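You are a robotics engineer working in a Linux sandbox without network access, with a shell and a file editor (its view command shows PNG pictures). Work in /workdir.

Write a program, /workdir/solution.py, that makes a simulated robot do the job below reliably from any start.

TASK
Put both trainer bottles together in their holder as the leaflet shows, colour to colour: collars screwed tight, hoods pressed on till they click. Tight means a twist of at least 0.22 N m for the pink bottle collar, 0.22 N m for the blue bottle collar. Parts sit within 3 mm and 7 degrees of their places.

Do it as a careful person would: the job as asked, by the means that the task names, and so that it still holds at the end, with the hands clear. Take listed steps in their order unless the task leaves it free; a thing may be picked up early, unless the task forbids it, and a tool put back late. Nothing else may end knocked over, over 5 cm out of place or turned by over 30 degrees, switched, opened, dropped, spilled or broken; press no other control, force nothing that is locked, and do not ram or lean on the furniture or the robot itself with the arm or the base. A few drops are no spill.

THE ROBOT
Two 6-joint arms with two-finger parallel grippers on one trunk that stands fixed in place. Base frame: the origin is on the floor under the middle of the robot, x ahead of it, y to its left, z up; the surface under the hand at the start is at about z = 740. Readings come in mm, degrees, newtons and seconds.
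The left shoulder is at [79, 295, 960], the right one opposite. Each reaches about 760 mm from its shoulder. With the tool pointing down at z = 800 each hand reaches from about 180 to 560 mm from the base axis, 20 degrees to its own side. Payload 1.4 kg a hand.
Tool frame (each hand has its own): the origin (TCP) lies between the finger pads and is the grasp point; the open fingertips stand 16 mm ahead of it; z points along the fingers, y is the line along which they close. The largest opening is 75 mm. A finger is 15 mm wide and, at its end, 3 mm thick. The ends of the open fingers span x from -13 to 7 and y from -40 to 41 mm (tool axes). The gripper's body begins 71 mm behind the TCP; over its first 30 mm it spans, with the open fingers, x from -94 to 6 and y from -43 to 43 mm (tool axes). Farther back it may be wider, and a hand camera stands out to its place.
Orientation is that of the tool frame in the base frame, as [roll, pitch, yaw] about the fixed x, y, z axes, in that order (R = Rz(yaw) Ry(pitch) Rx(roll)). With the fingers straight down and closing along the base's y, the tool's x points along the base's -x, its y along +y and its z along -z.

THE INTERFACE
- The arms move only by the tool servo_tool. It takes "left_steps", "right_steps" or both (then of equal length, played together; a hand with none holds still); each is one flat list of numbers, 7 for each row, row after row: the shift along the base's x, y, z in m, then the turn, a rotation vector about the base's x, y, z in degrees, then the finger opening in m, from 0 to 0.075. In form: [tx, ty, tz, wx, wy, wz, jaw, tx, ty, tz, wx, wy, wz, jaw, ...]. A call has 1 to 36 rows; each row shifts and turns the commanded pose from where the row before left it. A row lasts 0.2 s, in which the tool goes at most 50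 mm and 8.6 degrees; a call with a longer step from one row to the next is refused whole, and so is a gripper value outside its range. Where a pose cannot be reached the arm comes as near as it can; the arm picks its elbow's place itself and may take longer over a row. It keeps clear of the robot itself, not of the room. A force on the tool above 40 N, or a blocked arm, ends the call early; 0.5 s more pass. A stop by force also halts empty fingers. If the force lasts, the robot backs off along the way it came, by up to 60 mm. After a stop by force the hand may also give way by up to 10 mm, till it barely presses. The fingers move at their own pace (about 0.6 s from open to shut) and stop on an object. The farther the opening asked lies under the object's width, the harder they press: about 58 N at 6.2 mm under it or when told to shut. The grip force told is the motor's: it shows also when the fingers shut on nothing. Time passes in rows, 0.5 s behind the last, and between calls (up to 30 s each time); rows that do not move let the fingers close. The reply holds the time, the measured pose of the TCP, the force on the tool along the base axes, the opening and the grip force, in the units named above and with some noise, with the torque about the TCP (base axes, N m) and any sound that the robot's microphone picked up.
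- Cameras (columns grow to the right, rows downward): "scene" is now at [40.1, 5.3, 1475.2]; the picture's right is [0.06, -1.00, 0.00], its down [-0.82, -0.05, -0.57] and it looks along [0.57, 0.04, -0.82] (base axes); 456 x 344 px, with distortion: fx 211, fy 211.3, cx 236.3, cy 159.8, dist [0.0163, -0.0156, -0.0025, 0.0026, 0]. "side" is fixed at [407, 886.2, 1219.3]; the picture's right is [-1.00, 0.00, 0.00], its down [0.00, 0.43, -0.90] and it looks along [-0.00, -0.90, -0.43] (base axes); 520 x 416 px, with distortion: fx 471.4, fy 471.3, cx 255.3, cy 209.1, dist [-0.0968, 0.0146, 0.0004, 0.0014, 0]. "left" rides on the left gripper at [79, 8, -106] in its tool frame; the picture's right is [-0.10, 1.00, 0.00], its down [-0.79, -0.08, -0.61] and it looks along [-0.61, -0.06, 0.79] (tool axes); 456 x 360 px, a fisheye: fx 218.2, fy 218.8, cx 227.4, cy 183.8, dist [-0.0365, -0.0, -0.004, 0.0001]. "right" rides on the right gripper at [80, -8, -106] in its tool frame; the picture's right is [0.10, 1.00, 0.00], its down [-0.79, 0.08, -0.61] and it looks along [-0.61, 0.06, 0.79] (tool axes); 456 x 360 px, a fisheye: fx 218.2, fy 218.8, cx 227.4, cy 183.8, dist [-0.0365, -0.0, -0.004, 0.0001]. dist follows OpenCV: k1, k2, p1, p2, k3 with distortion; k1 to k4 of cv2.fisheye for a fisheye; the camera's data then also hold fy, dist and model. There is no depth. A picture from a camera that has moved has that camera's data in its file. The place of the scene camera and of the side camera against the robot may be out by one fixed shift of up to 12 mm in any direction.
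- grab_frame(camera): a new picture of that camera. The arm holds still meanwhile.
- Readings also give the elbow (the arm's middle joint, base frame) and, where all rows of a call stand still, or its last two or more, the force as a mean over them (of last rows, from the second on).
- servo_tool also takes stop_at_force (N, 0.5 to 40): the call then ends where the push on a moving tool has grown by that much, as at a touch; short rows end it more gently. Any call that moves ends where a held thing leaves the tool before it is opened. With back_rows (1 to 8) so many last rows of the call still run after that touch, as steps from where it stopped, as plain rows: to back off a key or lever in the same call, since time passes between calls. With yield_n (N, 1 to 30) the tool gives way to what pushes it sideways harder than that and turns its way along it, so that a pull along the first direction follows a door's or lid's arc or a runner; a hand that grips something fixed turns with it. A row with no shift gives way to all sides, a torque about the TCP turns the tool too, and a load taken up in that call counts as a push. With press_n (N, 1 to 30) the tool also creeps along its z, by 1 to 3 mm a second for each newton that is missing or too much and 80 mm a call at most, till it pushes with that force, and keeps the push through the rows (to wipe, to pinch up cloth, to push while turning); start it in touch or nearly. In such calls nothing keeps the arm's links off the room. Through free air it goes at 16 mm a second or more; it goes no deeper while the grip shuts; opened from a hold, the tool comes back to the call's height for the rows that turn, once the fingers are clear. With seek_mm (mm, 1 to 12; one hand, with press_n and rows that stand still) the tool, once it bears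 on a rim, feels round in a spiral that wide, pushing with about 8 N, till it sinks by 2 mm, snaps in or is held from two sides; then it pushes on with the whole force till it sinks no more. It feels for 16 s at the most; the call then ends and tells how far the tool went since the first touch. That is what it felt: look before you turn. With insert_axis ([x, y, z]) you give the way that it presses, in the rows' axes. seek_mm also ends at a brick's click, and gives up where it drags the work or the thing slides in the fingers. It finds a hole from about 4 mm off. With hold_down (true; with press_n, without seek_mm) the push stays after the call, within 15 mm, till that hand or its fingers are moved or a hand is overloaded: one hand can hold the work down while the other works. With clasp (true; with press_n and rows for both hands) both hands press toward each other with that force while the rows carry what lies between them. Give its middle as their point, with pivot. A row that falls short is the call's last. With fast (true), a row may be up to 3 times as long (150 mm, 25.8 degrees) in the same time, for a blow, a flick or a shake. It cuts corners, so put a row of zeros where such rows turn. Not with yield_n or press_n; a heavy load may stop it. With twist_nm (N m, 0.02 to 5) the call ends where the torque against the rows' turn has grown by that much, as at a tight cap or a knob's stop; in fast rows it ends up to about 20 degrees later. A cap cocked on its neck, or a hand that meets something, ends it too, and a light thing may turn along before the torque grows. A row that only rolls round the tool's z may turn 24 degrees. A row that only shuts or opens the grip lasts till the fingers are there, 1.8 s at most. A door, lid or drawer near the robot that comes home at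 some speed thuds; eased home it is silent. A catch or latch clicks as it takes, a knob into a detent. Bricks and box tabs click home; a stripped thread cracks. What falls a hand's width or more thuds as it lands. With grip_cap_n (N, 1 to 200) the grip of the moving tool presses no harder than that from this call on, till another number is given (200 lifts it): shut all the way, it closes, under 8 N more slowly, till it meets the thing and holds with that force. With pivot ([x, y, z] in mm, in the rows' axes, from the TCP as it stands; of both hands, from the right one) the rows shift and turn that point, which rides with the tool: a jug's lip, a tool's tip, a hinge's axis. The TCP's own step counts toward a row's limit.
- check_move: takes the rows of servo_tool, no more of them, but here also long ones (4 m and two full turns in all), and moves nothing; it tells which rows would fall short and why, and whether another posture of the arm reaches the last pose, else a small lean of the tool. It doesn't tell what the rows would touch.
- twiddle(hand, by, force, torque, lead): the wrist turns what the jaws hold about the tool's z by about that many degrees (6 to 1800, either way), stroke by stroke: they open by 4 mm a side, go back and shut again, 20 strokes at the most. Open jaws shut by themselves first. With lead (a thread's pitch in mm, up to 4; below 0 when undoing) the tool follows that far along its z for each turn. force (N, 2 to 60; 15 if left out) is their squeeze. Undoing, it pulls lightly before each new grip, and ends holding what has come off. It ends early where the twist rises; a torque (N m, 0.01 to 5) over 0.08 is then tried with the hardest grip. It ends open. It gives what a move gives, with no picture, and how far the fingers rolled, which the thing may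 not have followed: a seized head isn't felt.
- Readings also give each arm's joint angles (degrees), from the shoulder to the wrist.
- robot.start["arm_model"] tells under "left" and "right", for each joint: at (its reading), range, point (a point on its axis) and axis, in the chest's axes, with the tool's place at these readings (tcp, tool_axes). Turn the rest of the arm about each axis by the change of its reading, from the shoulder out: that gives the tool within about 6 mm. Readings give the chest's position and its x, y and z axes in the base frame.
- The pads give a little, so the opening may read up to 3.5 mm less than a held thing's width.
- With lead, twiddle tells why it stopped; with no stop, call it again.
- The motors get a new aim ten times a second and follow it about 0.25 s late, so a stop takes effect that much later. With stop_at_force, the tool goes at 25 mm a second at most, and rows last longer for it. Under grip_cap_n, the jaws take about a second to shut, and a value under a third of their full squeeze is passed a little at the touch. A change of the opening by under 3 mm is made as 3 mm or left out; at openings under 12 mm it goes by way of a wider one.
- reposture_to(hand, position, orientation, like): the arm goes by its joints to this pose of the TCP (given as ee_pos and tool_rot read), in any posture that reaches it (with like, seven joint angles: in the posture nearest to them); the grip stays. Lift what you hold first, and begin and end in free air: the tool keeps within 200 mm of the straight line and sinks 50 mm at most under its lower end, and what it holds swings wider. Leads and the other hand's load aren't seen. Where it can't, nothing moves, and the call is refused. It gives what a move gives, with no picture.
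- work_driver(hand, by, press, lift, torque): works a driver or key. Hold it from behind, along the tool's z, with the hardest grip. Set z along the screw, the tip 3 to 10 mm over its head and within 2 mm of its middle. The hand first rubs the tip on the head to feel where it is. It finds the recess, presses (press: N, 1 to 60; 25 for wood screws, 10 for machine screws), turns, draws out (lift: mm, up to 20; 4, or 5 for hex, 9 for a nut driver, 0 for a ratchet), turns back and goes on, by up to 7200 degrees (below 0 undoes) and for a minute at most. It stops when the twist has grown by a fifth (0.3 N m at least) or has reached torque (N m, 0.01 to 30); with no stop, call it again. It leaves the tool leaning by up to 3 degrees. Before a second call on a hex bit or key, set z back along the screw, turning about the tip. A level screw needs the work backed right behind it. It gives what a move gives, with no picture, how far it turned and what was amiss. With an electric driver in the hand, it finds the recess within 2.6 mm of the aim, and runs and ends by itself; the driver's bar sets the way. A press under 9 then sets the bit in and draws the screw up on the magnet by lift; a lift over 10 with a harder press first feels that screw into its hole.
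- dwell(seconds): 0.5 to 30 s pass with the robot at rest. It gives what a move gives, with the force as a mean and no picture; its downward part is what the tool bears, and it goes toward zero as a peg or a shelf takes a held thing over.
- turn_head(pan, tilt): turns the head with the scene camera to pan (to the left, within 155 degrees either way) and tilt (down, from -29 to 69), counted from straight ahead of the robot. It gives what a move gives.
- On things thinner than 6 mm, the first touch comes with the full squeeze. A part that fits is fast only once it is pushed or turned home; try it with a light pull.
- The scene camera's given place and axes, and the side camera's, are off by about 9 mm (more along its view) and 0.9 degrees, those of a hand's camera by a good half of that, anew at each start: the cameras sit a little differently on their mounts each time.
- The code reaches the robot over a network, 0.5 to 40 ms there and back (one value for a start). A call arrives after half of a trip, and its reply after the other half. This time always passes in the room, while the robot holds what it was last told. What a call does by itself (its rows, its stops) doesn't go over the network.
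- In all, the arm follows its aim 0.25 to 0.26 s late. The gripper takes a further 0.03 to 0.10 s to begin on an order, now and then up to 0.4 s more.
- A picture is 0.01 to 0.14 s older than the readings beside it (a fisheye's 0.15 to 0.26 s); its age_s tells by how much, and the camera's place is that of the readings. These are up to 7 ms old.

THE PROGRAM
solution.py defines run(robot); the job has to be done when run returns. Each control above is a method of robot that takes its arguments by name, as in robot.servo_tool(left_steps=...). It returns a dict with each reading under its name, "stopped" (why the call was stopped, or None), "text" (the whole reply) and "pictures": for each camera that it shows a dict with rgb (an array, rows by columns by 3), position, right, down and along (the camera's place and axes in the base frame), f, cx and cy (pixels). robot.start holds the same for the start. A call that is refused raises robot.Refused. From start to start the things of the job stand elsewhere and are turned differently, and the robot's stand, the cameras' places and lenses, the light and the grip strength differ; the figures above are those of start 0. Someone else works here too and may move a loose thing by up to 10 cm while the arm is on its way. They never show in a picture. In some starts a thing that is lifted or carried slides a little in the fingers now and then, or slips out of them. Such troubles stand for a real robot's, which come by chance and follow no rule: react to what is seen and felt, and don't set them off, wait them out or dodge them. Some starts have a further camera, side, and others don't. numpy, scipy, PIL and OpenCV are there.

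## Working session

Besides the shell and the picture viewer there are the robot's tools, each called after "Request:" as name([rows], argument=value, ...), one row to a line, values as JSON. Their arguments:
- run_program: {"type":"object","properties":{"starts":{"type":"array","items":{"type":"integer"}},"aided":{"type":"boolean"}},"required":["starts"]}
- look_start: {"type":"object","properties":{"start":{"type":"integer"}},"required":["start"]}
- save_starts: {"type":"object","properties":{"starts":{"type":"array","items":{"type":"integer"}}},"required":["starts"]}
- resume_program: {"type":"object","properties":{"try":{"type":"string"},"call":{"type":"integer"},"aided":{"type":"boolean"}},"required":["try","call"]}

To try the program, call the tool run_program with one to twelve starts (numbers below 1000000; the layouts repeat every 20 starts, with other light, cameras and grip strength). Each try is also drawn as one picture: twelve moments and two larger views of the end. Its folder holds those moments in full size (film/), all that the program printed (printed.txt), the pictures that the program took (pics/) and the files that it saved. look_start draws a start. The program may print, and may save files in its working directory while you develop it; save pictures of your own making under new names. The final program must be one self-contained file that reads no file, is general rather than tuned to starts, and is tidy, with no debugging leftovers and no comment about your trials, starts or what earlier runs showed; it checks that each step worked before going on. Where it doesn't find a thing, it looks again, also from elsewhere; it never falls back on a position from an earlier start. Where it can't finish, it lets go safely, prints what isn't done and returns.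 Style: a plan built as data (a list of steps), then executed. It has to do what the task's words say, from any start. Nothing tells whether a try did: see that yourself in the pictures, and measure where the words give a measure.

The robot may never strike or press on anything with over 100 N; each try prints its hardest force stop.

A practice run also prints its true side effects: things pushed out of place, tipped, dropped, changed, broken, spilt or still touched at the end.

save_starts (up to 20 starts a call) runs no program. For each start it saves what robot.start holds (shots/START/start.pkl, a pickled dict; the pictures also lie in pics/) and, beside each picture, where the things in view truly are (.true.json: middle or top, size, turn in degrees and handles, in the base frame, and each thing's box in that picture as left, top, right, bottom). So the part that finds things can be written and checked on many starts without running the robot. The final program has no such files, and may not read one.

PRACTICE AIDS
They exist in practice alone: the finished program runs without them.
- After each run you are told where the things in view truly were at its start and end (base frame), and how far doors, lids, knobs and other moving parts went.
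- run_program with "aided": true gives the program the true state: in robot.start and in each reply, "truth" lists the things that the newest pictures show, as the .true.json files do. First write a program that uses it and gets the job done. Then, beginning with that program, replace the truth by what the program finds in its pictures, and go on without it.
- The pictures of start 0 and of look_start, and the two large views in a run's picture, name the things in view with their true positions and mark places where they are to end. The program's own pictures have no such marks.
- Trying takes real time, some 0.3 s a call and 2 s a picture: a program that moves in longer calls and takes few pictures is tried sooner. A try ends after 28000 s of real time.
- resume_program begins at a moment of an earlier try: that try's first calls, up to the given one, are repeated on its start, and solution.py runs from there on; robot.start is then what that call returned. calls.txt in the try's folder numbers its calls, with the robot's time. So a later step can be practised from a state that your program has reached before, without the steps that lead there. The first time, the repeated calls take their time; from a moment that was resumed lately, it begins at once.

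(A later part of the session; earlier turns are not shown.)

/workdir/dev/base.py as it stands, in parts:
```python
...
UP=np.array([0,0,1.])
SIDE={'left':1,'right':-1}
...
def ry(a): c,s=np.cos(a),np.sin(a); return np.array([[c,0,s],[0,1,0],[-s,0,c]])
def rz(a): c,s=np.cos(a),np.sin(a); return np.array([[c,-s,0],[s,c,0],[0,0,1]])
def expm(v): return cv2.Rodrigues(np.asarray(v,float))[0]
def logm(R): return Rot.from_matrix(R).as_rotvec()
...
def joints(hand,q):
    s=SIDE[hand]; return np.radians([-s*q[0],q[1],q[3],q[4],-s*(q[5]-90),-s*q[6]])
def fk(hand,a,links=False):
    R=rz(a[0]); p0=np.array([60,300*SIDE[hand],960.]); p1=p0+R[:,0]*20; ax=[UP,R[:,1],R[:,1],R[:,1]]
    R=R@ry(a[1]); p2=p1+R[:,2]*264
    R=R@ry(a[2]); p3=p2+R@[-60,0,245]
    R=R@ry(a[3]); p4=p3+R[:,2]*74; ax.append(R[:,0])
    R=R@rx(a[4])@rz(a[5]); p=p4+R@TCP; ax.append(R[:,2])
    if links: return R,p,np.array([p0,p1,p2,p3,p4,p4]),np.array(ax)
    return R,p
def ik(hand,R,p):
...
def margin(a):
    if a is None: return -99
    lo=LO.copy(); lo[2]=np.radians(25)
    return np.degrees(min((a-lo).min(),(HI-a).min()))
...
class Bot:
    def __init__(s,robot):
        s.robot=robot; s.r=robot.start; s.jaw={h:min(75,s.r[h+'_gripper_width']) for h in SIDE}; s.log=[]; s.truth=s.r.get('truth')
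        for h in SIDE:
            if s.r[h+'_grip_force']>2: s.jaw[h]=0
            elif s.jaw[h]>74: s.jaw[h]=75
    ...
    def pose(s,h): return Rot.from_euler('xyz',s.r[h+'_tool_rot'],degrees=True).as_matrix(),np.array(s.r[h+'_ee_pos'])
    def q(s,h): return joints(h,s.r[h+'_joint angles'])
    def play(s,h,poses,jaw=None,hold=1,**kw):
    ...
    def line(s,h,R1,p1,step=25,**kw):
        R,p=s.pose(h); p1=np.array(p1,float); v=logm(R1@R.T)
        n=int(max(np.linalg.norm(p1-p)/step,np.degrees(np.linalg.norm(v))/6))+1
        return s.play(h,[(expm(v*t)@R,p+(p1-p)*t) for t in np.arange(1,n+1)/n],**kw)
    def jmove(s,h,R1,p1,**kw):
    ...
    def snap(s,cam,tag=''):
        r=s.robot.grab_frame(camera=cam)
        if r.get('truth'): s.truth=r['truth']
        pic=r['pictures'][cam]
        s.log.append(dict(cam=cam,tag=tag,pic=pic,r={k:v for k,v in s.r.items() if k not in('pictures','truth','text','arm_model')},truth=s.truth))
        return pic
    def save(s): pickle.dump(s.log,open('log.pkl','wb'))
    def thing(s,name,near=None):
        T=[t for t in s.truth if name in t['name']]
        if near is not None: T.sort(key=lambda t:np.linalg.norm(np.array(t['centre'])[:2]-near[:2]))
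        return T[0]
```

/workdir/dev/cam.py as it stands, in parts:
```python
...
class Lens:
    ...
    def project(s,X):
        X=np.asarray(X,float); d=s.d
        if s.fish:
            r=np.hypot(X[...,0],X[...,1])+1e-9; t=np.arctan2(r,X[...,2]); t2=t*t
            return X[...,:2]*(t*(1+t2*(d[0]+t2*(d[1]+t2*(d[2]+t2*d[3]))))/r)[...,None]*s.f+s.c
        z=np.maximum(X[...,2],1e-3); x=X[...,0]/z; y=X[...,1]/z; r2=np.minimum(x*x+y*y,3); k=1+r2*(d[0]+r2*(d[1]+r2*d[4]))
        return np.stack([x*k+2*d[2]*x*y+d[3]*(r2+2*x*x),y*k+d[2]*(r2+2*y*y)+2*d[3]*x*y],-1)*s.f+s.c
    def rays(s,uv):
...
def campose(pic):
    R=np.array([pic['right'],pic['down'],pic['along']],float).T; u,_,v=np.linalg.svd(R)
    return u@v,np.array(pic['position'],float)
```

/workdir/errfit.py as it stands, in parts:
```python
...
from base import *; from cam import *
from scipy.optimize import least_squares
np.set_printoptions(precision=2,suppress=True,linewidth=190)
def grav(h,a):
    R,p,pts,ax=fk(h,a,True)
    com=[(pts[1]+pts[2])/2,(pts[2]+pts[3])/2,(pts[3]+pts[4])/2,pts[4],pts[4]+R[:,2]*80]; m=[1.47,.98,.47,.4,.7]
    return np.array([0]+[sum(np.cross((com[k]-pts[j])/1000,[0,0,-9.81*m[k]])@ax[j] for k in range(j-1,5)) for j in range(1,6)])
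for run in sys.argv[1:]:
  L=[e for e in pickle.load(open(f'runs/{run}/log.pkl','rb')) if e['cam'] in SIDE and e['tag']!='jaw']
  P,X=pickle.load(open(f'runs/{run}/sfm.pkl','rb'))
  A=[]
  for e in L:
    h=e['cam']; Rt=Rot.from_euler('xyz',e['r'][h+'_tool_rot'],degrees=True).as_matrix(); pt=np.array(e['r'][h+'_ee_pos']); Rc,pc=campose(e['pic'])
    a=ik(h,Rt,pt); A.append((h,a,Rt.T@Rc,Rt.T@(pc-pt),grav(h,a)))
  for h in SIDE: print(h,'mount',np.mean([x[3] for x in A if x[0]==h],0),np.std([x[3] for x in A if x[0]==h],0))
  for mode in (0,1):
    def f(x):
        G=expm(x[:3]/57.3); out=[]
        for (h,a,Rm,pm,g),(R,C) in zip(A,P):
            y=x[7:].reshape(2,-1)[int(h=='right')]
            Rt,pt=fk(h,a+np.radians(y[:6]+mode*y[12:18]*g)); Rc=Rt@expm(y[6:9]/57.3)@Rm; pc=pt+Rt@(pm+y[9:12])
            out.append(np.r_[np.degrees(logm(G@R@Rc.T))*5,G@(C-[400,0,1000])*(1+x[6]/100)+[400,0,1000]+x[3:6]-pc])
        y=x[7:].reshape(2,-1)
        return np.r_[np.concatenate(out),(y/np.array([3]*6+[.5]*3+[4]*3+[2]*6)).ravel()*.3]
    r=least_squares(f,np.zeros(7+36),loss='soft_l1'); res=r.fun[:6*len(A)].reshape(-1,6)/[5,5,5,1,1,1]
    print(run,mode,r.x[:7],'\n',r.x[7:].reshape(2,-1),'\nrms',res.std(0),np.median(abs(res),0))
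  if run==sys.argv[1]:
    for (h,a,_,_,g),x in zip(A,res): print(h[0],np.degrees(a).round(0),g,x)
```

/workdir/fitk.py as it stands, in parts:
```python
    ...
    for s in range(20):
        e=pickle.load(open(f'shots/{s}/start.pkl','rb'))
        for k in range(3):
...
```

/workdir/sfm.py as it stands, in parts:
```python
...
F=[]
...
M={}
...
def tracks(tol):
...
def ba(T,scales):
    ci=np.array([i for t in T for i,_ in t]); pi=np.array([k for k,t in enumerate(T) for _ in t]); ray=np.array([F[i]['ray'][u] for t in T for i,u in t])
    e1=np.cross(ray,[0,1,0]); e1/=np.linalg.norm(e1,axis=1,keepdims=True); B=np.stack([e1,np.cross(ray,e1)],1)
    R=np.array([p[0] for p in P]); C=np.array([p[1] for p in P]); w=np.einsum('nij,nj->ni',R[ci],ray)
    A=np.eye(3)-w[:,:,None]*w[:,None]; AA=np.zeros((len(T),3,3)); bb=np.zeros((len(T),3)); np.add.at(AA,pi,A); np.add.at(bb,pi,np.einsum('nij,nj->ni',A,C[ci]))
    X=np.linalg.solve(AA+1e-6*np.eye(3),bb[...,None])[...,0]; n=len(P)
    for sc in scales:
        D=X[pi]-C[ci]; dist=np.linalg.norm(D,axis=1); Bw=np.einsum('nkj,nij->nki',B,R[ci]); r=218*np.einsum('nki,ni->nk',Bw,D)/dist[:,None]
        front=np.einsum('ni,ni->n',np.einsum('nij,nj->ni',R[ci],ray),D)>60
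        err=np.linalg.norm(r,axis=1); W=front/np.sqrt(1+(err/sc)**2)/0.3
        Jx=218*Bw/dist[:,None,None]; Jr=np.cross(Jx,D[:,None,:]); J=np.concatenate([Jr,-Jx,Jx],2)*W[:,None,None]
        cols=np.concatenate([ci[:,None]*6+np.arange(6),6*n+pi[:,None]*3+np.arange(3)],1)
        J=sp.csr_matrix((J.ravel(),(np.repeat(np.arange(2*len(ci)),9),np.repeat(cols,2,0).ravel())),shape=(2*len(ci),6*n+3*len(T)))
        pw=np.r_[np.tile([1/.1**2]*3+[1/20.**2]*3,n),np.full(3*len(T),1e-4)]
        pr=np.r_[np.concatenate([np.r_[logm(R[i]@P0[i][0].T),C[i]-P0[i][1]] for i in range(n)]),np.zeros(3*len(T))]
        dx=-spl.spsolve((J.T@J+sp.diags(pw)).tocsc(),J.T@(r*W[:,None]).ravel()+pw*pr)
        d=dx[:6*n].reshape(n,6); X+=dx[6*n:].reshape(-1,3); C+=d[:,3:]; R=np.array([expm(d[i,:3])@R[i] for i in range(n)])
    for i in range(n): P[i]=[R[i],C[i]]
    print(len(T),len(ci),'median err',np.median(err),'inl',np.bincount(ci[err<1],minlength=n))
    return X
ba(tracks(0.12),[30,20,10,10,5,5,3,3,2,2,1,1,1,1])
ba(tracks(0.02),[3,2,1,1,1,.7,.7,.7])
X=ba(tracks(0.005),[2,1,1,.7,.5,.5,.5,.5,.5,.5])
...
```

```bash
cd /workdir; python3 - <<'E'
s=open('sfm.py').read()
s=s.replace("""ba(tracks(0.12),[30,20,10,10,5,5,3,3,2,2,1,1,1,1])
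ba(tracks(0.02),[3,2,1,1,1,.7,.7,.7])""","""
from scipy.optimize import least_squares
A=[]
for e in L:
    h=e['cam']; Rt=Rot.from_euler('xyz',e['r'][h+'_tool_rot'],degrees=True).as_matrix(); pt=np.array(e['r'][h+'_ee_pos']); Rc,pc=campose(e['pic'])
    A.append((h,ik(h,Rt,pt),Rt.T@Rc,Rt.T@(pc-pt)))
I=np.concatenate([[i]*len(m) for (i,j),m in M.items()]);J_=np.concatenate([[j]*len(m) for (i,j),m in M.items()])
RA=np.concatenate([F[i]['ray'][m[:,0]] for (i,j),m in M.items()]);RB=np.concatenate([F[j]['ray'][m[:,1]] for (i,j),m in M.items()])
def poses(x):
    out=[]
    for h,a,Rm,pm in A:
        y=x.reshape(2,-1)[int(h=='right')]; Rt,pt=fk(h,a+np.radians(y[:6])); out.append([Rt@expm(y[6:9]/57.3)@Rm,pt+Rt@(pm+y[9:12])])
    return out
def f(x):
    Q=poses(x); R=np.array([q[0] for q in Q]); C=np.array([q[1] for q in Q])
    a=np.einsum('nij,nj->ni',R[I],RA); b=np.einsum('nij,nj->ni',R[J_],RB); t=C[I]-C[J_]; n=np.cross(t,a); n2=np.cross(t,b)
    return np.r_[218*(n*b).sum(1)/np.sqrt((n*n+n2*n2).sum(1)),(x.reshape(2,-1)/([3]*6+[.5]*3+[4]*3)).ravel()*3]
x=np.zeros(24)
for sc in (8,4,2):
    r=least_squares(f,x,loss='cauchy',f_scale=sc); x=r.x
print(x.reshape(2,-1),np.median(abs(r.fun)))
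P=poses(x); P0=[list(p) for p in P]
ba(tracks(0.025),[5,3,3,2,1,1,1,.7,.7,.7])
ba(tracks(0.01),[3,2,1,1,1,.7,.7,.7])""")
s=s.replace("[1/.1**2]*3+[1/20.**2]*3","[1/.02**2]*3+[1/3.**2]*3").replace("np.full(3*len(T),1e-4)","np.repeat(np.bincount(pi,1/(0.1*dist)**2),3)")
s=s.replace("W=front/np.sqrt(1+(err/sc)**2)/0.3","W=front/(1+(err/sc/2)**2)/0.3").replace(",'inl',np.bincount(ci[err<1],minlength=n)",",'min inl',np.sort(np.bincount(ci[err<1],minlength=n))[[0,2,10,22]]")
s=s.replace("[...,0]; n=len(P)","""[...,0]; n=len(P)
    for _ in range(12):
        D=X[pi]-C[ci]; dd=np.linalg.norm(D,axis=1); er=218*np.linalg.norm(np.cross(D,w),axis=1)/dd; ww=1/dd**2/(1+(er/3)**2)*1e5
        AA[:]=0; bb[:]=0; np.add.at(AA,pi,A*ww[:,None,None]); np.add.at(bb,pi,np.einsum('nij,nj->ni',A,C[ci])*ww[:,None]); X=np.linalg.solve(AA+1e-9*np.eye(3),bb[...,None])[...,0]""")
open('sfm.py','w').write(s)
s=open('errfit.py').read()
s=s.replace("if run==sys.argv[1]:","if os.environ.get('V'):")
open('errfit.py','w').write(s)
E
python3 sfm.py 004_start1; python3 sfm.py 004_start9; python3 errfit.py 004_start1 004_start9
```

```text
feat 783.8181818181819
[[-1.92  1.06  0.4  -2.89 -0.14 -2.73  0.57 -0.03 -0.06 11.95  1.06 -8.54]
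 [-1.15  1.14  1.28  0.97  2.6   1.04 -0.24 -0.18  0.06  0.21 -3.4  -3.06]] 0.9039579546085943
1492 7287 median err 0.34552713432590804 min inl [ 36  48  76 141]
1485 7534 median err 0.31633935751455644 min inl [ 36  49  78 159]
1407 7355 median err 0.26874069233660297 min inl [ 32  40  80 158]
feat 814.3409090909091
[[-0.96  1.37  0.38 -4.78 -1.08  2.78 -0.17 -0.44 -0.02 -8.88  3.76  2.57]
 [-1.7   0.84  1.25 -3.73 -2.78 -0.87 -0.06 -0.4  -0.    1.46 -1.68 -0.06]] 1.0962170715317958
1575 7604 median err 0.3786019742863497 min inl [ 28  67  88 121]
1566 7569 median err 0.3378547681140706 min inl [ 22  70  96 131]
1461 7232 median err 0.2707702608788977 min inl [ 17  65  99 131]
left mount [  78.73    7.85 -107.16] [0.38 0.4  0.28]
right mount [  79.35   -7.85 -106.54] [0.17 0.2  0.15]
004_start1 0 [-0.13  0.11 -0.15  2.53 -1.9   2.14  1.89] 
 [[-2.19  0.87  0.33 -2.67  0.04 -2.78  0.34  0.13 -0.07  9.56  0.84 -7.73  0.    0.   -0.    0.   -0.   -0.  ]
 [-1.31  0.7   0.92  1.98  2.56  0.98 -0.21  0.02  0.14 -1.9  -2.61 -1.17  0.    0.    0.    0.    0.    0.  ]] 
rms [0.15 0.22 0.17 0.85 0.87 0.99] [0.07 0.1  0.11 0.38 0.61 0.43]
004_start1 1 [-0.16  0.12 -0.17  2.14 -2.04  1.75  1.82] 
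 [[-2.23  0.72  0.03 -2.63  0.06 -2.79  0.35  0.08 -0.09  9.73  0.76 -6.57  0.    0.01  0.05  0.3   0.21  0.  ]
 [-1.3   0.3   0.62  2.14  2.54  1.02 -0.17 -0.14  0.15 -1.88 -2.57  0.49  0.    0.03  0.04  0.4   1.43  0.  ]] 
rms [0.1  0.15 0.18 0.85 0.83 0.97] [0.06 0.09 0.12 0.5  0.54 0.45]
left mount [  78.87    7.89 -106.98] [0.33 0.38 0.24]
right mount [  79.37   -7.74 -106.49] [0.18 0.23 0.13]
004_start9 0 [ 0.04 -0.2   0.08  1.2   0.16  2.19  1.93] 
 [[-0.9   0.76  0.44 -4.32 -1.    2.8  -0.31 -0.36 -0.05 -9.95  3.89  4.14 -0.    0.    0.    0.   -0.   -0.  ]
 [-1.53  0.32  1.3  -3.51 -2.52 -0.81 -0.17 -0.23  0.    0.11 -1.34  1.86  0.    0.    0.    0.    0.    0.  ]] 
rms [0.15 0.18 0.13 0.86 0.75 0.75] [0.09 0.1  0.09 0.36 0.52 0.35]
004_start9 1 [ 0.04 -0.18  0.06  0.55  0.    2.96  1.8 ] 
 [[ -0.97   0.25  -0.47  -3.91  -1.01   2.77  -0.31  -0.49  -0.07 -10.18   3.82   5.53  -0.     0.03   0.15   0.18   1.04   0.  ]
 [ -1.51  -0.36   1.78  -3.35  -2.54  -0.77  -0.13  -0.28  -0.01   0.14  -1.26   2.75  -0.     0.05  -0.1    0.44   0.14   0.  ]] 
rms [0.12 0.12 0.13 0.78 0.71 0.71] [0.07 0.07 0.1  0.32 0.51 0.38]
```

```bash
cd /workdir; python3 - <<'E'
import pickle,cv2,numpy as np
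o=[]
for h in('left','right'):
    L=[e for e in pickle.load(open('runs/004_start1/log.pkl','rb')) if e['cam']==h and e['tag']=='cal']
    m=np.median([e['pic']['rgb'] for e in L],0)
    m=(255*(m/255)**0.5).astype(np.uint8)[140:360,80:390,::-1]
    o.append(cv2.resize(m,None,fx=4,fy=4,interpolation=cv2.INTER_CUBIC))
cv2.imwrite('v/a.png',np.vstack([x[:700] for x in o]))
E
```

```text
(no output)
```

View /workdir/v/a.png

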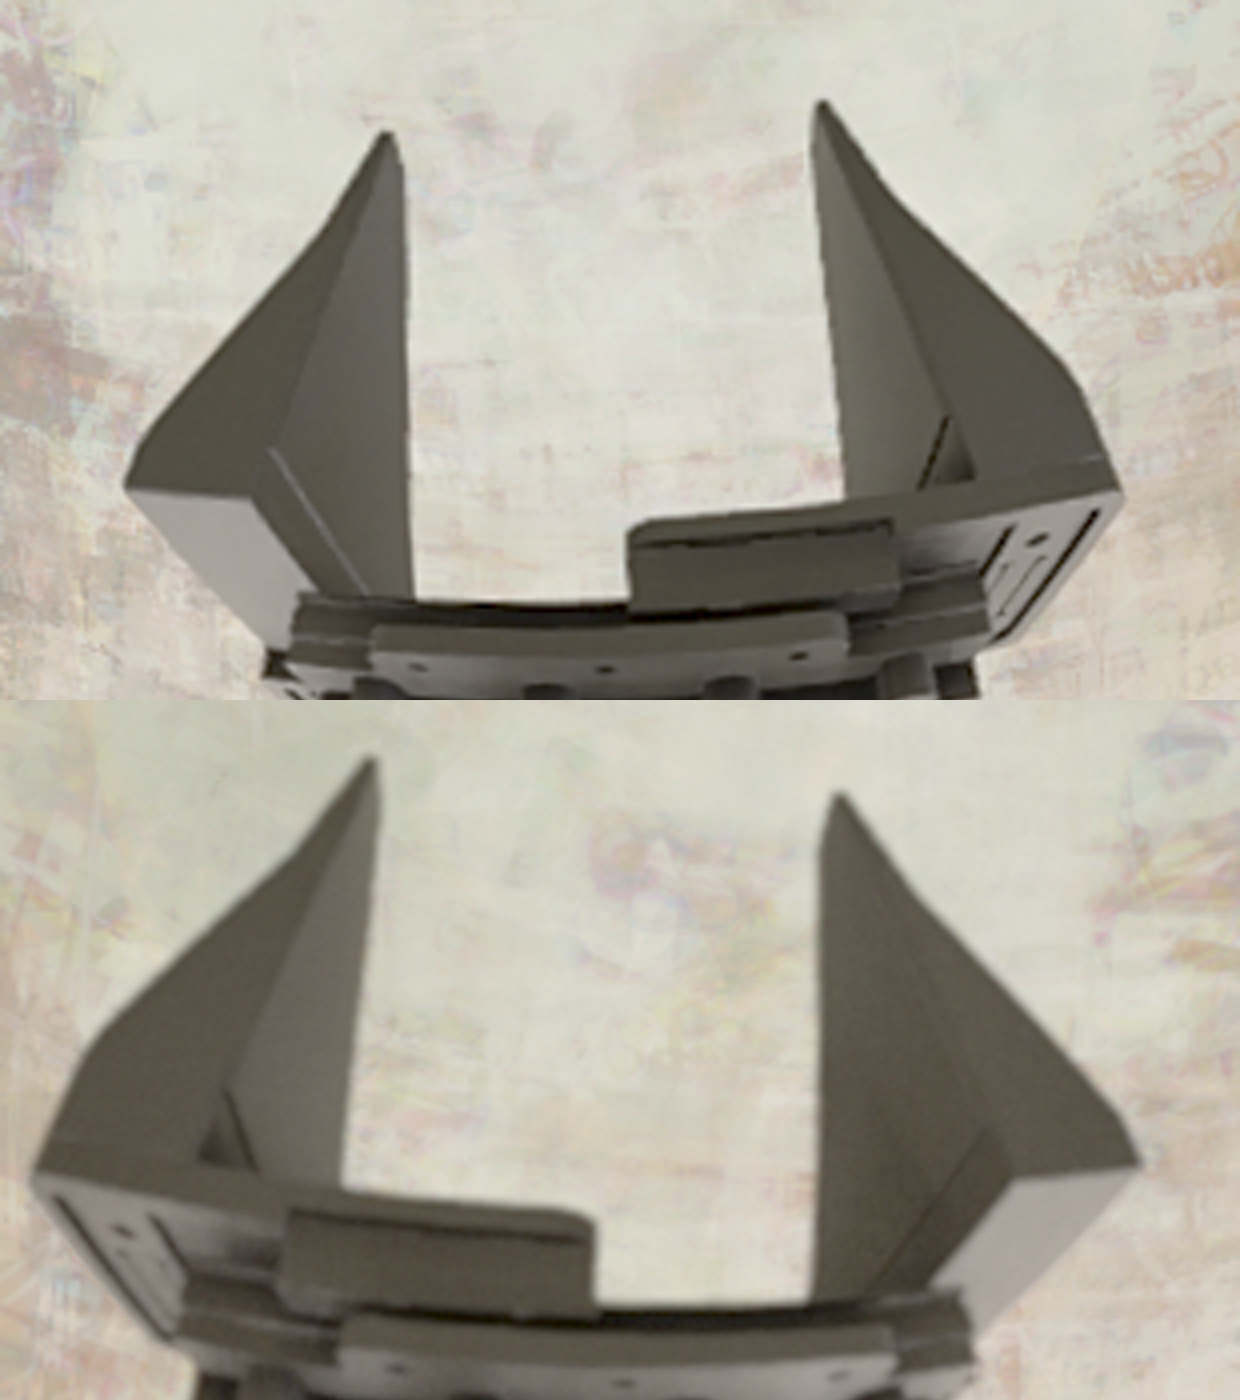

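```bash
cd /workdir; cat > fingfit.py <<'E'
import sys; sys.path.insert(0,'dev')
from base import *; from cam import *
from scipy.optimize import least_squares
np.set_printoptions(precision=2,suppress=True,linewidth=190)
ZO=np.array([15,5,-4,-12,-20,-35,-50.]); ZI=np.array([15,5,-5,-15,-25,-35,-45.])
m0=np.r_[6.5,0,[3,5,7,10,14,21,28],[-6,-12,-20,-28,-38,-50,-62],16]
def model(m,jaw):
    P=[];S=[]
    for s in(1,-1):
        z=np.linspace(13,-48,40); P.append(np.c_[m[0]+m[1]*(z-15)/60,s*(jaw/2+np.interp(-z,-ZO,m[2:9])),z]); S+= [s]*40
        z=np.linspace(13,-40,24); P.append(np.c_[np.interp(-z,-ZI,m[9:16]),s*(jaw/2+0*z),z]); S+=[-s]*24
    return P,np.array(S)
def proj(v,m,x):
    P,S=model(m,v['jaw']); R=expm(x[:3]/57.3)@v['R']; c=v['p']+x[3:]
    U=[v['ln'].project((p-c)@R) for p in P]; T=np.concatenate([np.gradient(u,axis=0) for u in U]); U=np.concatenate(U)
    n=np.c_[T[:,1],-T[:,0]]; n/=np.linalg.norm(n,axis=1,keepdims=True); n*=(np.sign(n[:,0])*S)[:,None]
    tip=v['ln'].project((np.array([[m[0],s*(v['jaw']/2+m[2]/2),m[16]] for s in(1,-1)])-c)@R)
    tn=tip-(U[[3,67]]+U[[42,106]])/2; tn/=np.linalg.norm(tn,axis=1,keepdims=True)
    return np.r_[U,tip],np.r_[n,tn]
def search(v,U,n,reach):
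    t=np.arange(-reach-3,reach+3.01,.5); G=(U[:,None]+n[:,None]*t[:,None]).astype(np.float32)
    I=cv2.remap(v['g'],G[...,0],G[...,1],cv2.INTER_CUBIC); d=I[:,7:-5]-I[:,5:-7]; sc=d*(I[:,2:-10]<v['dark']); k=sc[:,1:-1].argmax(1)+1; i=np.arange(len(U))
    a,b,c=d[i,k-1],d[i,k],d[i,k+1]; off=t[6:-6][k]+.5*np.clip(.5*(a-c)/np.minimum(a-2*b+c,-1e-3),-1,1)
    return U+n*off[:,None],np.clip((sc[i,k]-8)/30,0,1)
V=[]
def add(pic,r,h,key):
    Rt=Rot.from_euler('xyz',r[h+'_tool_rot'],degrees=True).as_matrix(); Rc,pc=campose(pic); g=pic['rgb'].astype(np.float32).mean(2)
    V.append(dict(R=Rt.T@Rc,p=np.array([79.3,7.8*SIDE[h],-106.5]),ln=Lens(pic),g=g,jaw=r[h+'_gripper_width'],dark=np.median(g[270:290,200:250])+45,key=key,h=h))
for s in range(20):
    d=pickle.load(open(f'shots/{s}/start.pkl','rb'))
    for h in SIDE: add(d['pictures'][h],d,h,(s,h))
for s in (1,9):
    for e in pickle.load(open(f'runs/004_start{s}/log.pkl','rb')):
        if e['tag']=='jaw' and e['r'][e['cam']+'_gripper_width']>20: add(e['pic'],e['r'],e['cam'],(s,e['cam']))
for h in SIDE:
    Rm=Rot.from_matrix([v['R'] for v in V if v['h']==h]).mean().as_matrix(); print(Rm.round(4).tolist())
    for v in V:
        if v['h']==h: v['R']=Rm
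keys=sorted({v['key'] for v in V}); X=np.zeros((len(keys),6)); m=m0.copy()
import scipy.sparse as sp
for reach in (22,18,12,8,5,3,2,2):
    for v in V:
        U,n=proj(v,m,X[keys.index(v['key'])]); v['n']=n; v['hit'],v['w']=search(v,U,n,reach); v['w'][-2:]*=2
    def f(x):
        m=x[:17]; X=x[17:].reshape(-1,6)
        return np.r_[np.concatenate([((proj(v,m,X[keys.index(v['key'])])[0]-v['hit'])*v['n']).sum(1)*v['w'] for v in V]),(X/[.4,.4,.4,4,4,4]).ravel()*.5,(m-m0)*.01]
    S=np.zeros((len(V)*130+X.size+17,17+X.size),bool); S[:,:17]=1; S[len(V)*130:-17,17:]=np.eye(X.size)
    for i,v in enumerate(V): k=17+6*keys.index(v['key']); S[i*130:i*130+130,k:k+6]=1
    r=least_squares(f,np.r_[m,X.ravel()],loss='cauchy',f_scale=reach/5,jac_sparsity=S,max_nfev=25,x_scale='jac',tr_options=dict(maxiter=3000,atol=1e-10,btol=1e-10)); m=r.x[:17]; X=r.x[17:].reshape(-1,6)
    print(reach,np.median(abs(r.fun[:len(V)*130])).round(3))
print(m); print(X.mean(0),X.std(0))
for k in [(1,'left'),(1,'right'),(9,'left'),(9,'right')]: print(k,X[keys.index(k)])
print('worst',np.sort(np.percentile(abs(r.fun[:len(V)*130]).reshape(-1,130),80,axis=1))[-6:])
E
time python3 fingfit.py
```

```text
[[-0.0975, -0.7871, -0.6091], [0.9952, -0.0771, -0.0596], [-0.0, -0.612, 0.7909]]
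[[0.0977, -0.7871, -0.6091], [0.9952, 0.0775, 0.0595], [0.0004, -0.612, 0.7909]]
22 0.31
18 0.221
12 0.172
8 0.152
5 0.137
3 0.122
2 0.121
2 0.12
[  7.12  -0.01   2.5    4.3    5.86   7.49  10.86  17.18  23.35  -4.33 -13.78 -20.77 -27.12 -33.64 -40.49 -48.12  15.51]
[-0.09 -0.   -0.02  1.09  0.4   1.07] [0.32 0.38 0.38 4.74 3.21 4.71]
(1, 'left') [ 0.43  0.04 -0.4  11.2  -0.98 -3.92]
(1, 'right') [-0.31  0.07  0.47 -1.25 -2.1   2.26]
(9, 'left') [-0.24 -0.42 -0.47 -8.99  2.24  6.57]
(9, 'right') [-0.15 -0.17  0.59  0.7  -0.89  3.42]
worst [0.37 0.38 0.39 0.4  0.55 0.58]
real	1m8.727s
user	1m8.574s
sys	0m0.139s
```

```bash
cd /workdir; cat > dev/calib.py <<'E'
from base import *
from cam import *
FINGER_FRONT=7.1
FINGER_OUTER=([15,5,-4,-12,-20,-35,-50,-62,-72],[2.5,4.3,5.86,7.49,10.86,17.18,23.35,27.5,28])
FINGER_BACK=([15,5,-5,-15,-25,-35,-45,-72],[-4.33,-13.78,-20.77,-27.12,-33.64,-40.49,-48.12,-80])
def knots(table,z): return np.interp(-np.asarray(z,float),-np.array(table[0],float),table[1])
def read_pose(r,h): return Rot.from_euler('xyz',r[h+'_tool_rot'],degrees=True).as_matrix(),np.array(r[h+'_ee_pos'],float)
def read_joints(r,h):
    a=joints(h,r[h+'_joint angles']); b=ik(h,*read_pose(r,h))
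    return b if b is not None and abs(a-b).max()<0.003 else a
def gravity(h,a):
    R,p,pts,ax=fk(h,a,True)
    com=np.array([(pts[1]+pts[2])/2,(pts[2]+pts[3])/2,(pts[3]+pts[4])/2,pts[4],pts[4]+R[:,2]*80]); w=np.array([14.4,9.6,4.6,3.9,6.9])
    return np.array([0]+[np.cross(w[j-1:]@(com[j-1:]-pts[j])/1000,-UP)@ax[j] for j in range(1,6)])
def profiles(img,U,n,t):
    G=(U[:,None]+n[:,None]*t[:,None]).astype(np.float32)
    return cv2.remap(img,G[...,0],G[...,1],cv2.INTER_CUBIC,borderMode=cv2.BORDER_REPLICATE)
def peak(score,d):
    k=score[:,1:-1].argmax(1)+1; i=np.arange(len(k)); a,b,c=d[i,k-1],d[i,k],d[i,k+1]
    return k,np.clip(.5*(a-c)/np.minimum(a-2*b+c,-1e-3),-1,1)
class Arm:
    SIGMA=np.r_[np.radians([2,2,2,3,3,3]),np.radians([.45]*3),[6.]*3,np.radians([.08,.12,.4,.4])]
    MEAN=np.r_[np.zeros(12),np.radians([.05,.08,.3,.3])]
    def __init__(s,h,start):
        s.h=h; s.x=s.MEAN.copy(); s.mean=s.MEAN.copy(); s.info=np.diag(s.SIGMA**-2.)
        pic=start['pictures'][h]; s.lens=Lens(pic); Rt,pt=read_pose(start,h); Rc,pc=campose(pic); s.Rm=Rt.T@Rc; s.pm=Rt.T@(pc-pt)
    def bend(s,a,x=None):
        x=s.x if x is None else x
        return x[:6]+np.r_[0,x[12:],0]*gravity(s.h,a)
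    def tool(s,a,x=None): return fk(s.h,a+s.bend(a,x))
    def mount(s,x=None):
        x=s.x if x is None else x
        return expm(x[6:9])@s.Rm,s.pm+x[9:12]
    def camera(s,a,x=None):
        R,p=s.tool(a,x); Rm,pm=s.mount(x); return R@Rm,p+R@pm
    def joints_for(s,R,p):
        a=ik(s.h,R,p)
        return None if a is None else a-s.bend(a-s.x[:6])
    def fit_mount(s,shots):
        """shots: (rgb, jaw)"""
        zo=np.linspace(13,-48,40); zi=np.linspace(13,-40,24)
        def outline(x,jaw):
            R,c=s.mount(x); U=[];N=[]
            for g in(1,-1):
                o=s.lens.project((np.c_[FINGER_FRONT+0*zo,g*(jaw/2+knots(FINGER_OUTER,zo)),zo]-c)@R)
                i=s.lens.project((np.c_[knots(FINGER_BACK,zi),g*jaw/2+0*zi,zi]-c)@R)
                tip=s.lens.project((np.array([[FINGER_FRONT,g*(jaw/2+1.25),15.5]]*4)-c)@R)
                for u,out in((o,g),(i,-g)):
                    t=np.gradient(u,axis=0); n=np.c_[t[:,1],-t[:,0]]; U.append(u); N.append(n*np.sign(n[:,:1])*out)
                U.append(tip); N.append(tip-(o[3]+i[2])/2)
            N=np.concatenate(N); return np.concatenate(U),N/np.linalg.norm(N,axis=1,keepdims=True)
        grey=[rgb.astype(np.float32).mean(2) for rgb,_ in shots]; x=s.MEAN.copy(); P=np.diag(s.SIGMA[6:12]**-2.)
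        for reach in(26,22,18,12,8,5,3,2,2,2):
            H=np.zeros((6,6)); b=np.zeros(6); good=[]
            for g,(_,jaw) in zip(grey,shots):
                U,n=outline(x,jaw); t=np.arange(-reach-3,reach+3.01,.5); I=profiles(g,U,n,t)
                d=I[:,7:-5]-I[:,5:-7]; sc=d*(I[:,2:-10]<np.median(g[270:290,200:250])+45); k,sub=peak(sc,d); off=t[6:-6][k]+.5*sub
                w=np.clip((sc[np.arange(len(k)),k]-8)/30,0,1)/(1+(off/(reach/4))**2)
                J=np.array([((outline(x+np.eye(16)[j]*1e-4,jaw)[0]-U)*n).sum(1)/1e-4 for j in range(6,12)]).T
                H+=J.T@(J*w[:,None]); b+=J.T@(w*off); good.append(w)
            k=1/len(shots)/.5**2; x[6:12]+=np.linalg.solve(H*k+P,b*k-P@x[6:12])
        s.x[6:12]=s.mean[6:12]=x[6:12]; s.info[6:12,6:12]=H*k+P
        return np.mean(good)
    def gripper_mask(s,jaw,shape,grow=1):
        R,c=s.mount(); m=np.zeros(shape,np.uint8); z=np.linspace(16,-72,23)
        for g in(1,-1):
            ring=np.r_[np.c_[FINGER_FRONT+0*z,g*(jaw/2+knots(FINGER_OUTER,z)),z],np.c_[knots(FINGER_BACK,z),g*jaw/2+0*z,z][::-1]]
            inner=np.r_[ring[:23],np.c_[FINGER_FRONT+0*z,g*jaw/2+0*z,z][::-1]]
            for poly in(ring,inner): cv2.fillPoly(m,[np.round(s.lens.project((poly-c)@R)*8).astype(np.int32)],1,shift=3)
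        y=np.linspace(-70,70,15); top=s.lens.project((np.c_[0*y+FINGER_FRONT,y,0*y-58]-c)@R)
        cv2.fillPoly(m,[np.r_[top,[[top[-1,0],shape[0]],[top[0,0],shape[0]]]].astype(np.int32)],1)
        return cv2.dilate(m,np.ones((2*grow+1,2*grow+1),np.uint8))>0
def features(rgb,arm,jaw):
    g=cv2.cvtColor(rgb,cv2.COLOR_RGB2GRAY); v,u=np.indices(g.shape)
    free=~arm.gripper_mask(jaw,g.shape,6)&(np.hypot(u-arm.lens.c[0],v-arm.lens.c[1])<220)
    k,d=cv2.SIFT_create(contrastThreshold=0.015).detectAndCompute(g,free.astype(np.uint8))
    ok=np.array([x.size<10 for x in k]); uv=np.array([x.pt for x in k])[ok]-.25; d=d[ok]
    return arm.lens.rays(uv),np.sqrt(d/d.sum(1,keepdims=True))
def calibrate(arms,views):
    """views: (hand, joints, rays, descriptors)"""
    I,J,A,B=[],[],[],[]
    for i,(_,_,ra,da) in enumerate(views):
        for j,(_,_,rb,db) in enumerate(views[:i]):
            S=da@db.T; k=S.argmax(1); two=np.partition(S,-2,axis=1)[:,-2:]
            ok=(S.argmax(0)[k]==np.arange(len(k)))&(1-two[:,1]<.6*(1-two[:,0]))
            if ok.sum()>12: I+=[i]*ok.sum(); J+=[j]*ok.sum(); A.append(ra[ok]); B.append(rb[k[ok]])
    I,J,A,B=np.array(I),np.array(J),np.concatenate(A),np.concatenate(B); n=len(views); names=list(arms); D=np.zeros((n,6)); N=32+6*n
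    for scale,loose in((15,0),(10,0),(8,0),(5,0),(4,0),(3,0),(2,0),(2,0),(1.5,1),(1,1),(1,1),(.7,1),(.7,1),(.6,1),(.6,1),(.6,1)):
        R=np.zeros((n,3,3)); C=np.zeros((n,3)); G=np.zeros((6*n,N)); G[:,32:]=np.eye(6*n)
        for i,(h,a,_,_) in enumerate(views):
            arm=arms[h]; R0,C0=arm.camera(a); R[i]=expm(D[i,:3])@R0; C[i]=C0+D[i,3:]
            for k in range(16):
                R1,C1=arm.camera(a,arm.x+np.eye(16)[k]*1e-4); G[6*i:6*i+6,16*names.index(h)+k]=np.r_[logm(R1@R0.T),C1-C0]/1e-4
        a=np.einsum('nij,nj->ni',R[I],A); b=np.einsum('nij,nj->ni',R[J],B); t=C[I]-C[J]
        ta,tb,tt=[(t*v).sum(1,keepdims=True) for v in(a,b,t)]; den=np.sqrt(2*tt-ta**2-tb**2)+1e-6; r=(t*np.cross(a,b)).sum(1,keepdims=True)/den; f=r/den
        dt=np.cross(a,b)-f*(2*t-ta*a-tb*b); M=np.zeros((len(I),n,6)); k=np.arange(len(I))
        M[k,I]=np.c_[np.cross(a,np.cross(b,t))+f*ta*np.cross(a,t),dt]/den; M[k,J]=np.c_[np.cross(b,np.cross(t,a))+f*tb*np.cross(b,t),-dt]/den
        M=218*M.reshape(len(I),-1); r=218*r[:,0]; w=(tt[:,0]>25**2)*(den[:,0]**2>.1*tt[:,0])/(1+(r/scale)**2)**(1+.5*loose)/(2*scale)**2
        H=G.T@(M.T@(M*w[:,None]))@G; g=G.T@(M.T@(w*r)); P=np.tile(np.r_[[np.radians(.08)]*3,[.4]*3]**-2.,n)*(1 if loose else 100)
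        H[32:,32:]+=np.diag(P); g[32:]+=P*D.ravel()
        for k,h in enumerate(names):
            z=slice(16*k,16*k+16); H[z,z]+=arms[h].info; g[z]+=arms[h].info@(arms[h].x-arms[h].mean)
        dx=-np.linalg.solve(H,g); D+=dx[32:].reshape(n,6)
        for k,h in enumerate(names): arms[h].x+=dx[16*k:16*k+16]
    return D,r,np.linalg.inv(H)[:32,:32]
E
cat > caltest.py <<'E'
import sys,time; sys.path.insert(0,'dev')
from calib import *
np.set_printoptions(precision=2,suppress=True,linewidth=190)
def load(run,sub=None):
    s=int(run.split('start')[1]); st=pickle.load(open(f'shots/{s}/start.pkl','rb'))
    L=[e for e in pickle.load(open(f'runs/{run}/log.pkl','rb')) if e['cam'] in SIDE and e['tag']=='cal']
    if sub is not None: L=L[sub]
    arms={h:Arm(h,st) for h in SIDE}
    for h in SIDE: q=arms[h].fit_mount([(e['pic']['rgb'],e['r'][h+'_gripper_width']) for e in L if e['cam']==h])
    V=[(e['cam'],read_joints(e['r'],e['cam']),*features(e['pic']['rgb'],arms[e['cam']],75)) for e in L]
    D,r,cov=calibrate(arms,V)
    return arms,L,V,D,r,cov
if __name__=='__main__':
  U=np.r_[[57.3]*9,[1]*3,[57.3]*4]
  for run in sys.argv[1:]:
    for sub in (None,slice(0,None,3),slice(1,None,3)):
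        t=time.time(); arms,L,V,D,r,cov=load(run,sub); print(run,len(L),len(r),np.median(abs(r)).round(2),D.std(0)*U[6:12],round(time.time()-t))
        for h in SIDE: print('  ',arms[h].x*U)
        if sub is None:
            print('  sd',np.sqrt(np.diag(cov))[:16]*U); ref=arms; refV=V
            for e,v,d in zip(L,V,D): R,C=arms[v[0]].camera(v[1]); e['R']=expm(d[:3])@R; e['C']=C+d[3:]
            pickle.dump((arms,L),open(f'runs/{run}/cal.pkl','wb'))
        else:
            E=np.array([np.r_[57.3*logm(arms[h].tool(a)[0]@ref[h].tool(a)[0].T),arms[h].tool(a)[1]-ref[h].tool(a)[1]] for h,a,_,_ in refV]); print('  diff mean',E.mean(0),'sd',E.std(0))
E
python3 caltest.py 004_start1 004_start9
```

```text
004_start1 44 24960 0.44 [0.04 0.05 0.06 0.17 0.14 0.17] 7
   [-1.82  0.21  0.73 -2.88 -0.11 -2.51  0.46 -0.01 -0.28 11.95 -0.78 -2.95  0.04 -0.    0.47  0.36]
   [-1.13  0.47  1.13  1.07  2.48  0.52 -0.09  0.04  0.57 -1.1  -1.48  2.12  0.03  0.05  0.42  0.73]
  sd [0.09 0.24 0.41 0.25 0.05 0.15 0.05 0.05 0.15 0.13 0.36 0.24 0.01 0.07 0.11 0.22]
004_start1 15 2335 0.62 [0.02 0.02 0.04 0.05 0.06 0.12] 2
   [-1.7  -0.12  0.17 -2.55 -0.19 -2.58  0.6   0.09 -0.06 11.7  -0.09 -2.93  0.05  0.01  0.55  0.25]
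   [-1.28  0.28  0.36  1.92  2.48  0.49 -0.1   0.05  0.6  -1.13 -1.43  2.08  0.03  0.08  0.27  0.4 ]
  diff mean [-0.   -0.15  0.05  0.78 -0.07  3.5 ] sd [0.09 0.18 0.16 0.66 0.88 0.21]
004_start1 15 2975 0.36 [0.02 0.03 0.02 0.07 0.04 0.08] 2
   [-1.71 -0.44 -0.36 -1.68 -0.19 -2.85  0.55 -0.04 -0.11 11.93 -0.28 -2.77  0.05  0.09  0.35  0.33]
   [-0.94  0.17  0.24  1.73  2.68  0.87 -0.3   0.13  0.21 -1.39 -2.5   2.2   0.02  0.07  0.62  0.38]
  diff mean [-0.02 -0.19  0.13  0.05  0.96  5.57] sd [0.14 0.23 0.3  1.22 0.48 0.54]
004_start9 44 25861 0.52 [0.05 0.06 0.06 0.15 0.14 0.16] 8
   [-0.89  0.19  0.01 -4.07 -1.1   3.12 -0.25 -0.37 -0.42 -8.81  2.06  7.23  0.04  0.06  0.19  0.3 ]
   [-1.45 -0.27  1.38 -3.1  -2.65 -1.2  -0.06 -0.29  0.46  1.12 -1.06  3.95  0.04 -0.05  0.4   0.27]
  sd [0.09 0.26 0.43 0.26 0.05 0.13 0.05 0.05 0.13 0.11 0.28 0.23 0.01 0.07 0.11 0.22]
004_start9 15 2127 0.71 [0.02 0.02 0.03 0.05 0.08 0.08] 2
   [-1.01 -0.23 -0.67 -3.34 -1.33  2.79  0.06 -0.26 -0.08 -9.03  3.13  7.04  0.06  0.05  0.28  0.18]
   [-1.59 -0.55 -0.31 -1.54 -2.64 -1.18 -0.12 -0.21  0.41  0.93 -1.26  3.84  0.05  0.07  0.18  0.08]
  diff mean [ 0.01  0.01  0.04  0.21 -0.74  5.01] sd [0.12 0.2  0.2  0.85 0.45 0.72]
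004_start9 15 2935 0.56 [0.03 0.03 0.04 0.07 0.06 0.09] 2
   [-0.7  -0.2  -0.13 -3.77 -1.11  3.06 -0.11 -0.28 -0.26 -8.98  2.55  7.14  0.03  0.06  0.26  0.29]
   [-1.36 -0.83  0.46 -2.6  -2.3  -0.76 -0.36 -0.16  0.08  0.84 -2.28  3.84  0.06  0.06  0.38  0.2 ]
  diff mean [-0.08 -0.25 -0.08  0.11  0.59  3.59] sd [0.14 0.1  0.33 0.5  0.67 0.53]
```

```bash
cd /workdir; cat >> dev/base.py <<'E'
class TBot(Bot):
    """true-frame moves through calibrated arms"""
    def tpose(s,h):
        from calib import read_joints
        return s.arms[h].tool(read_joints(s.r,h))
    def toread(s,h,R,p):
        a=s.arms[h].joints_for(R,np.array(p,float))
        assert a is not None and margin(a)>0,('unreachable',h,p,None if a is None else np.degrees(a))
        return fk(h,a)
    def tline(s,h,R,p,fine=0,**kw):
        T=s.toread(h,R,p); r=s.line(h,*T,**kw)
        for _ in range(fine):
            if np.linalg.norm(s.pose(h)[1]-T[1])<.6: break
            r=s.line(h,*T)
        return r
    def tjmove(s,h,R,p,**kw): return s.jmove(h,*s.toread(h,R,p),**kw)
    def camto(s,h,target,az,el,dist,off=0):
        Rm,pm=s.arms[h].mount(); R=tool(az,53-el+off)
        d=rz(np.radians(az))@ry(np.radians(el))@[1,0,0]
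        return R,np.array(target)-d*dist-R@pm
def P(*a):
    np.set_printoptions(precision=1,suppress=True,linewidth=190)
    with open('out.txt','a') as f: print(*a,file=f)
E
cat > solution.py <<'E'
import sys; sys.path.insert(0,'/workdir/dev')
from calib import *
def run(robot):
    b=TBot(robot); b.arms,_=pickle.load(open('/workdir/runs/004_start1/cal.pkl','rb'))
    tr={n:np.array(b.thing(n,np.array([400,400]))['centre']) for n in('pink bottle collar','pink teat hood','wide teat','vent straw','pink handle ring','pink trainer')}
    h='left'; o='right'
    for n,z,yaw,tilt,cap in(('pink bottle collar',760,0,15,20),('pink teat hood',762,0,15,15),('wide teat',779,0,15,8),('vent straw',838,0,15,15),('pink handle ring',806,55,0,15),('pink trainer',822,0,15,20)):
        p=np.r_[tr[n][:2],z]; R=tool(yaw,tilt); jaw=75 if z not in(779,838) else 40
        b.tjmove(h,R,np.r_[p[:2],930],jaw=jaw); b.tline(h,R,p+[0,0,50],fine=1); b.snap(h,n+' above')
        b.tline(h,R,p,fine=2,step=10); b.snap(h,n+' at'); P(n,b.tpose(h)[1]-p)
        b.play(h,[],jaw=0,hold=8,grip_cap_n=cap); P('  grip',b.r[h+'_gripper_width'],b.r[h+'_grip_force'],b.r[h+'_contact_force'])
        b.tline(h,R,np.r_[p[:2],930],step=12); b.snap(h,n+' held'); P('  ',b.thing(n,p),b.tpose(h)[1])
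        S=np.array([380,80,960]); Rs=tool(-40,15)
        b.tjmove(h,Rs,S)
        for el,dz in((25,0),(0,0),(-22,0)):
            c=S+[0,0,{'vent straw':-20,'pink trainer':5}.get(n,-10)]
            Rc,pc=b.camto(o,c,75,el,175)
            b.tjmove(o,Rc,pc,jaw=75); b.snap(o,n+' side')
        P('  ',b.thing(n,S),b.tpose(h)[1],b.r[h+'_gripper_width'])
        b.tjmove(o,*b.camto(o,c,75,25,240))
        b.tjmove(h,R,np.r_[p[:2],950]); b.tline(h,R,p+[0,0,15+45*(z==838)],fine=2); b.tline(h,R,p+[0,0,1],step=5); b.play(h,[],jaw=jaw,hold=4); b.tline(h,R,np.r_[p[:2],930])
        b.save()
E
python3 - <<'E'
import sys; sys.path.insert(0,'/workdir/dev')
from calib import *
class B(TBot):
    def __init__(s): pass
b=B(); b.arms,_=pickle.load(open('/workdir/runs/004_start1/cal.pkl','rb'))
for el in(25,0,-22):
    R,p=b.camto('right',[380,80,950],75,el,175); a=ik('right',R,p); print(p,margin(a),np.degrees(a).round())
print(margin(ik('left',tool(55,0),np.array([492,394,930]))))
E
```

```text
[360.53759006  43.30147049 968.52746324] 35.22955688954 [ 46.  27.  76.  53. -13. -26.]
[359.49276682  39.4021371  949.68175718] 61.49883464093748 [ 41.  11. 113.   9. -27. -22.]
[360.36269643  42.64875858 933.02662568] 39.68133455230465 [ 37.  12. 135. -39. -36. -11.]
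0.9781171924201484
```

```bash
cd /workdir; sed -i 's/c,75,el,175)/c,65,el,215)/; s/c,75,25,240/c,65,25,270/; s/806,55,0,15/806,50,0,15/; s/b.tjmove(h,R,np.r_\[p\[:2\],930\],jaw=jaw)/top=880 if z==806 else 930; b.tjmove(h,tool(0,15),np.r_[p[:2],930]); b.tjmove(h,R,np.r_[p[:2],top],jaw=jaw)/; s/np.r_\[p\[:2\],930\],step=12/np.r_[p[:2],top],step=12/; s/b.tjmove(h,R,np.r_\[p\[:2\],950\])/b.tjmove(h,tool(0,15),np.r_[p[:2],950]); b.tjmove(h,R,np.r_[p[:2],top])/; s/b.tline(h,R,np.r_\[p\[:2\],930\])$/b.tline(h,R,np.r_[p[:2],top]); b.tjmove(h,tool(0,15),np.r_[p[:2],930])/; s/        b.tjmove(h,Rs,S)/        b.tjmove(h,tool(0,15),np.r_[p[:2],970]); b.tjmove(h,Rs,S)/; s/S=np.array(\[380,80,960\])/S=np.array([380,80,970])/' solution.py
```

```text
(no output)
```

Request:
run_program(starts=[1], aided=true)

```text
start 1: the program ran to its end; ended at 339 s after 180 calls; force stops 4, the hardest at 47 N; side effects: none; picture: runs/005_start1/film.png
truly, at the start (base frame, mm): twin bottle holder middle [436.0, 78.0, 754.0], turned -42.0 degrees; pink trainer bottle middle [501.0, 273.0, 800.0], turned -92.0 degrees; pink handle ring middle [492.0, 394.0, 777.0], turned -92.0 degrees; vent straw middle [413.0, 439.0, 793.0], turned -92.0 degrees; wide teat middle [427.0, 322.0, 764.0], turned -92.0 degrees; blue trainer bottle middle [511.0, -137.0, 800.0], turned 65.0 degrees; blue handle ring middle [488.0, -270.0, 777.0], turned -94.0 degrees; vent straw middle [406.0, -308.0, 793.0], turned -94.0 degrees; wide teat middle [431.0, -193.0, 764.0], turned -94.0 degrees; pink bottle collar middle [365.0, 274.0, 756.0], turned -92.0 degrees; pink teat hood middle [366.0, 377.0, 766.0], turned -92.0 degrees; blue bottle collar middle [374.0, -139.0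, 756.0], turned -94.0 degrees; blue teat hood middle [365.0, -242.0, 766.0], turned -94.0 degrees; cream bottle tray middle [437.0, -222.0, 773.0], turned -94.0 degrees; white bottle tray middle [436.0, 350.0, 773.0], turned -92.0 degrees; trainer bottle leaflet middle [724.0, 23.0, 873.0], turned -89.0 degrees
truly, at the end (base frame, mm): twin bottle holder middle [436.0, 78.0, 754.0], turned -42.0 degrees; pink trainer bottle middle [533.0, 226.0, 800.0], turned -90.0 degrees; pink handle ring middle [521.0, 355.0, 777.0], turned -110.0 degrees; vent straw middle [445.0, 406.0, 793.0], turned -70.0 degrees; wide teat middle [450.0, 291.0, 764.0], turned -95.0 degrees; blue trainer bottle middle [511.0, -137.0, 800.0], turned 65.0 degrees; blue handle ring middle [488.0, -270.0, 777.0], turned -94.0 degrees; vent straw middle [406.0, -308.0, 793.0], turned -94.0 degrees; wide teat middle [431.0, -193.0, 764.0], turned -94.0 degrees; pink bottle collar middle [384.0, 260.0, 756.0], turned -97.0 degrees; pink teat hood middle [408.0, 356.0, 766.0], turned -92.0 degrees; blue bottle collar middle [374.0, -139.0, 756.0], turned -94.0 degrees; blue teat hood middle [365.0, -242.0, 766.0], turned -94.0 degrees; white bottle tray middle [462.0, 316.0, 773.0], turned -95.0 degrees; trainer bottle leaflet middle [724.0, 23.0, 873.0], turned -89.0 degrees; cream bottle tray middle [437.0, -222.0, 773.0], turned -94.0 degrees
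STOP stopped in row 2 (left hand): the force on the tool passed its limit at 45 N (the readings are from after the stop); the commanded pose is now the measured one
STOP stopped in row 3 (left hand): the force on the tool passed its limit at 47 N (the readings are from after the stop); the commanded pose is now the measured one
STOP stopped in row 2 (left hand): the force on the tool passed its limit at 45 N (the readings are from after the stop); the commanded pose is now the measured one
STOP stopped in row 3 (left hand): the force on the tool passed its limit at 41 N (the readings are from after the stop); the commanded pose is now the measured one
```

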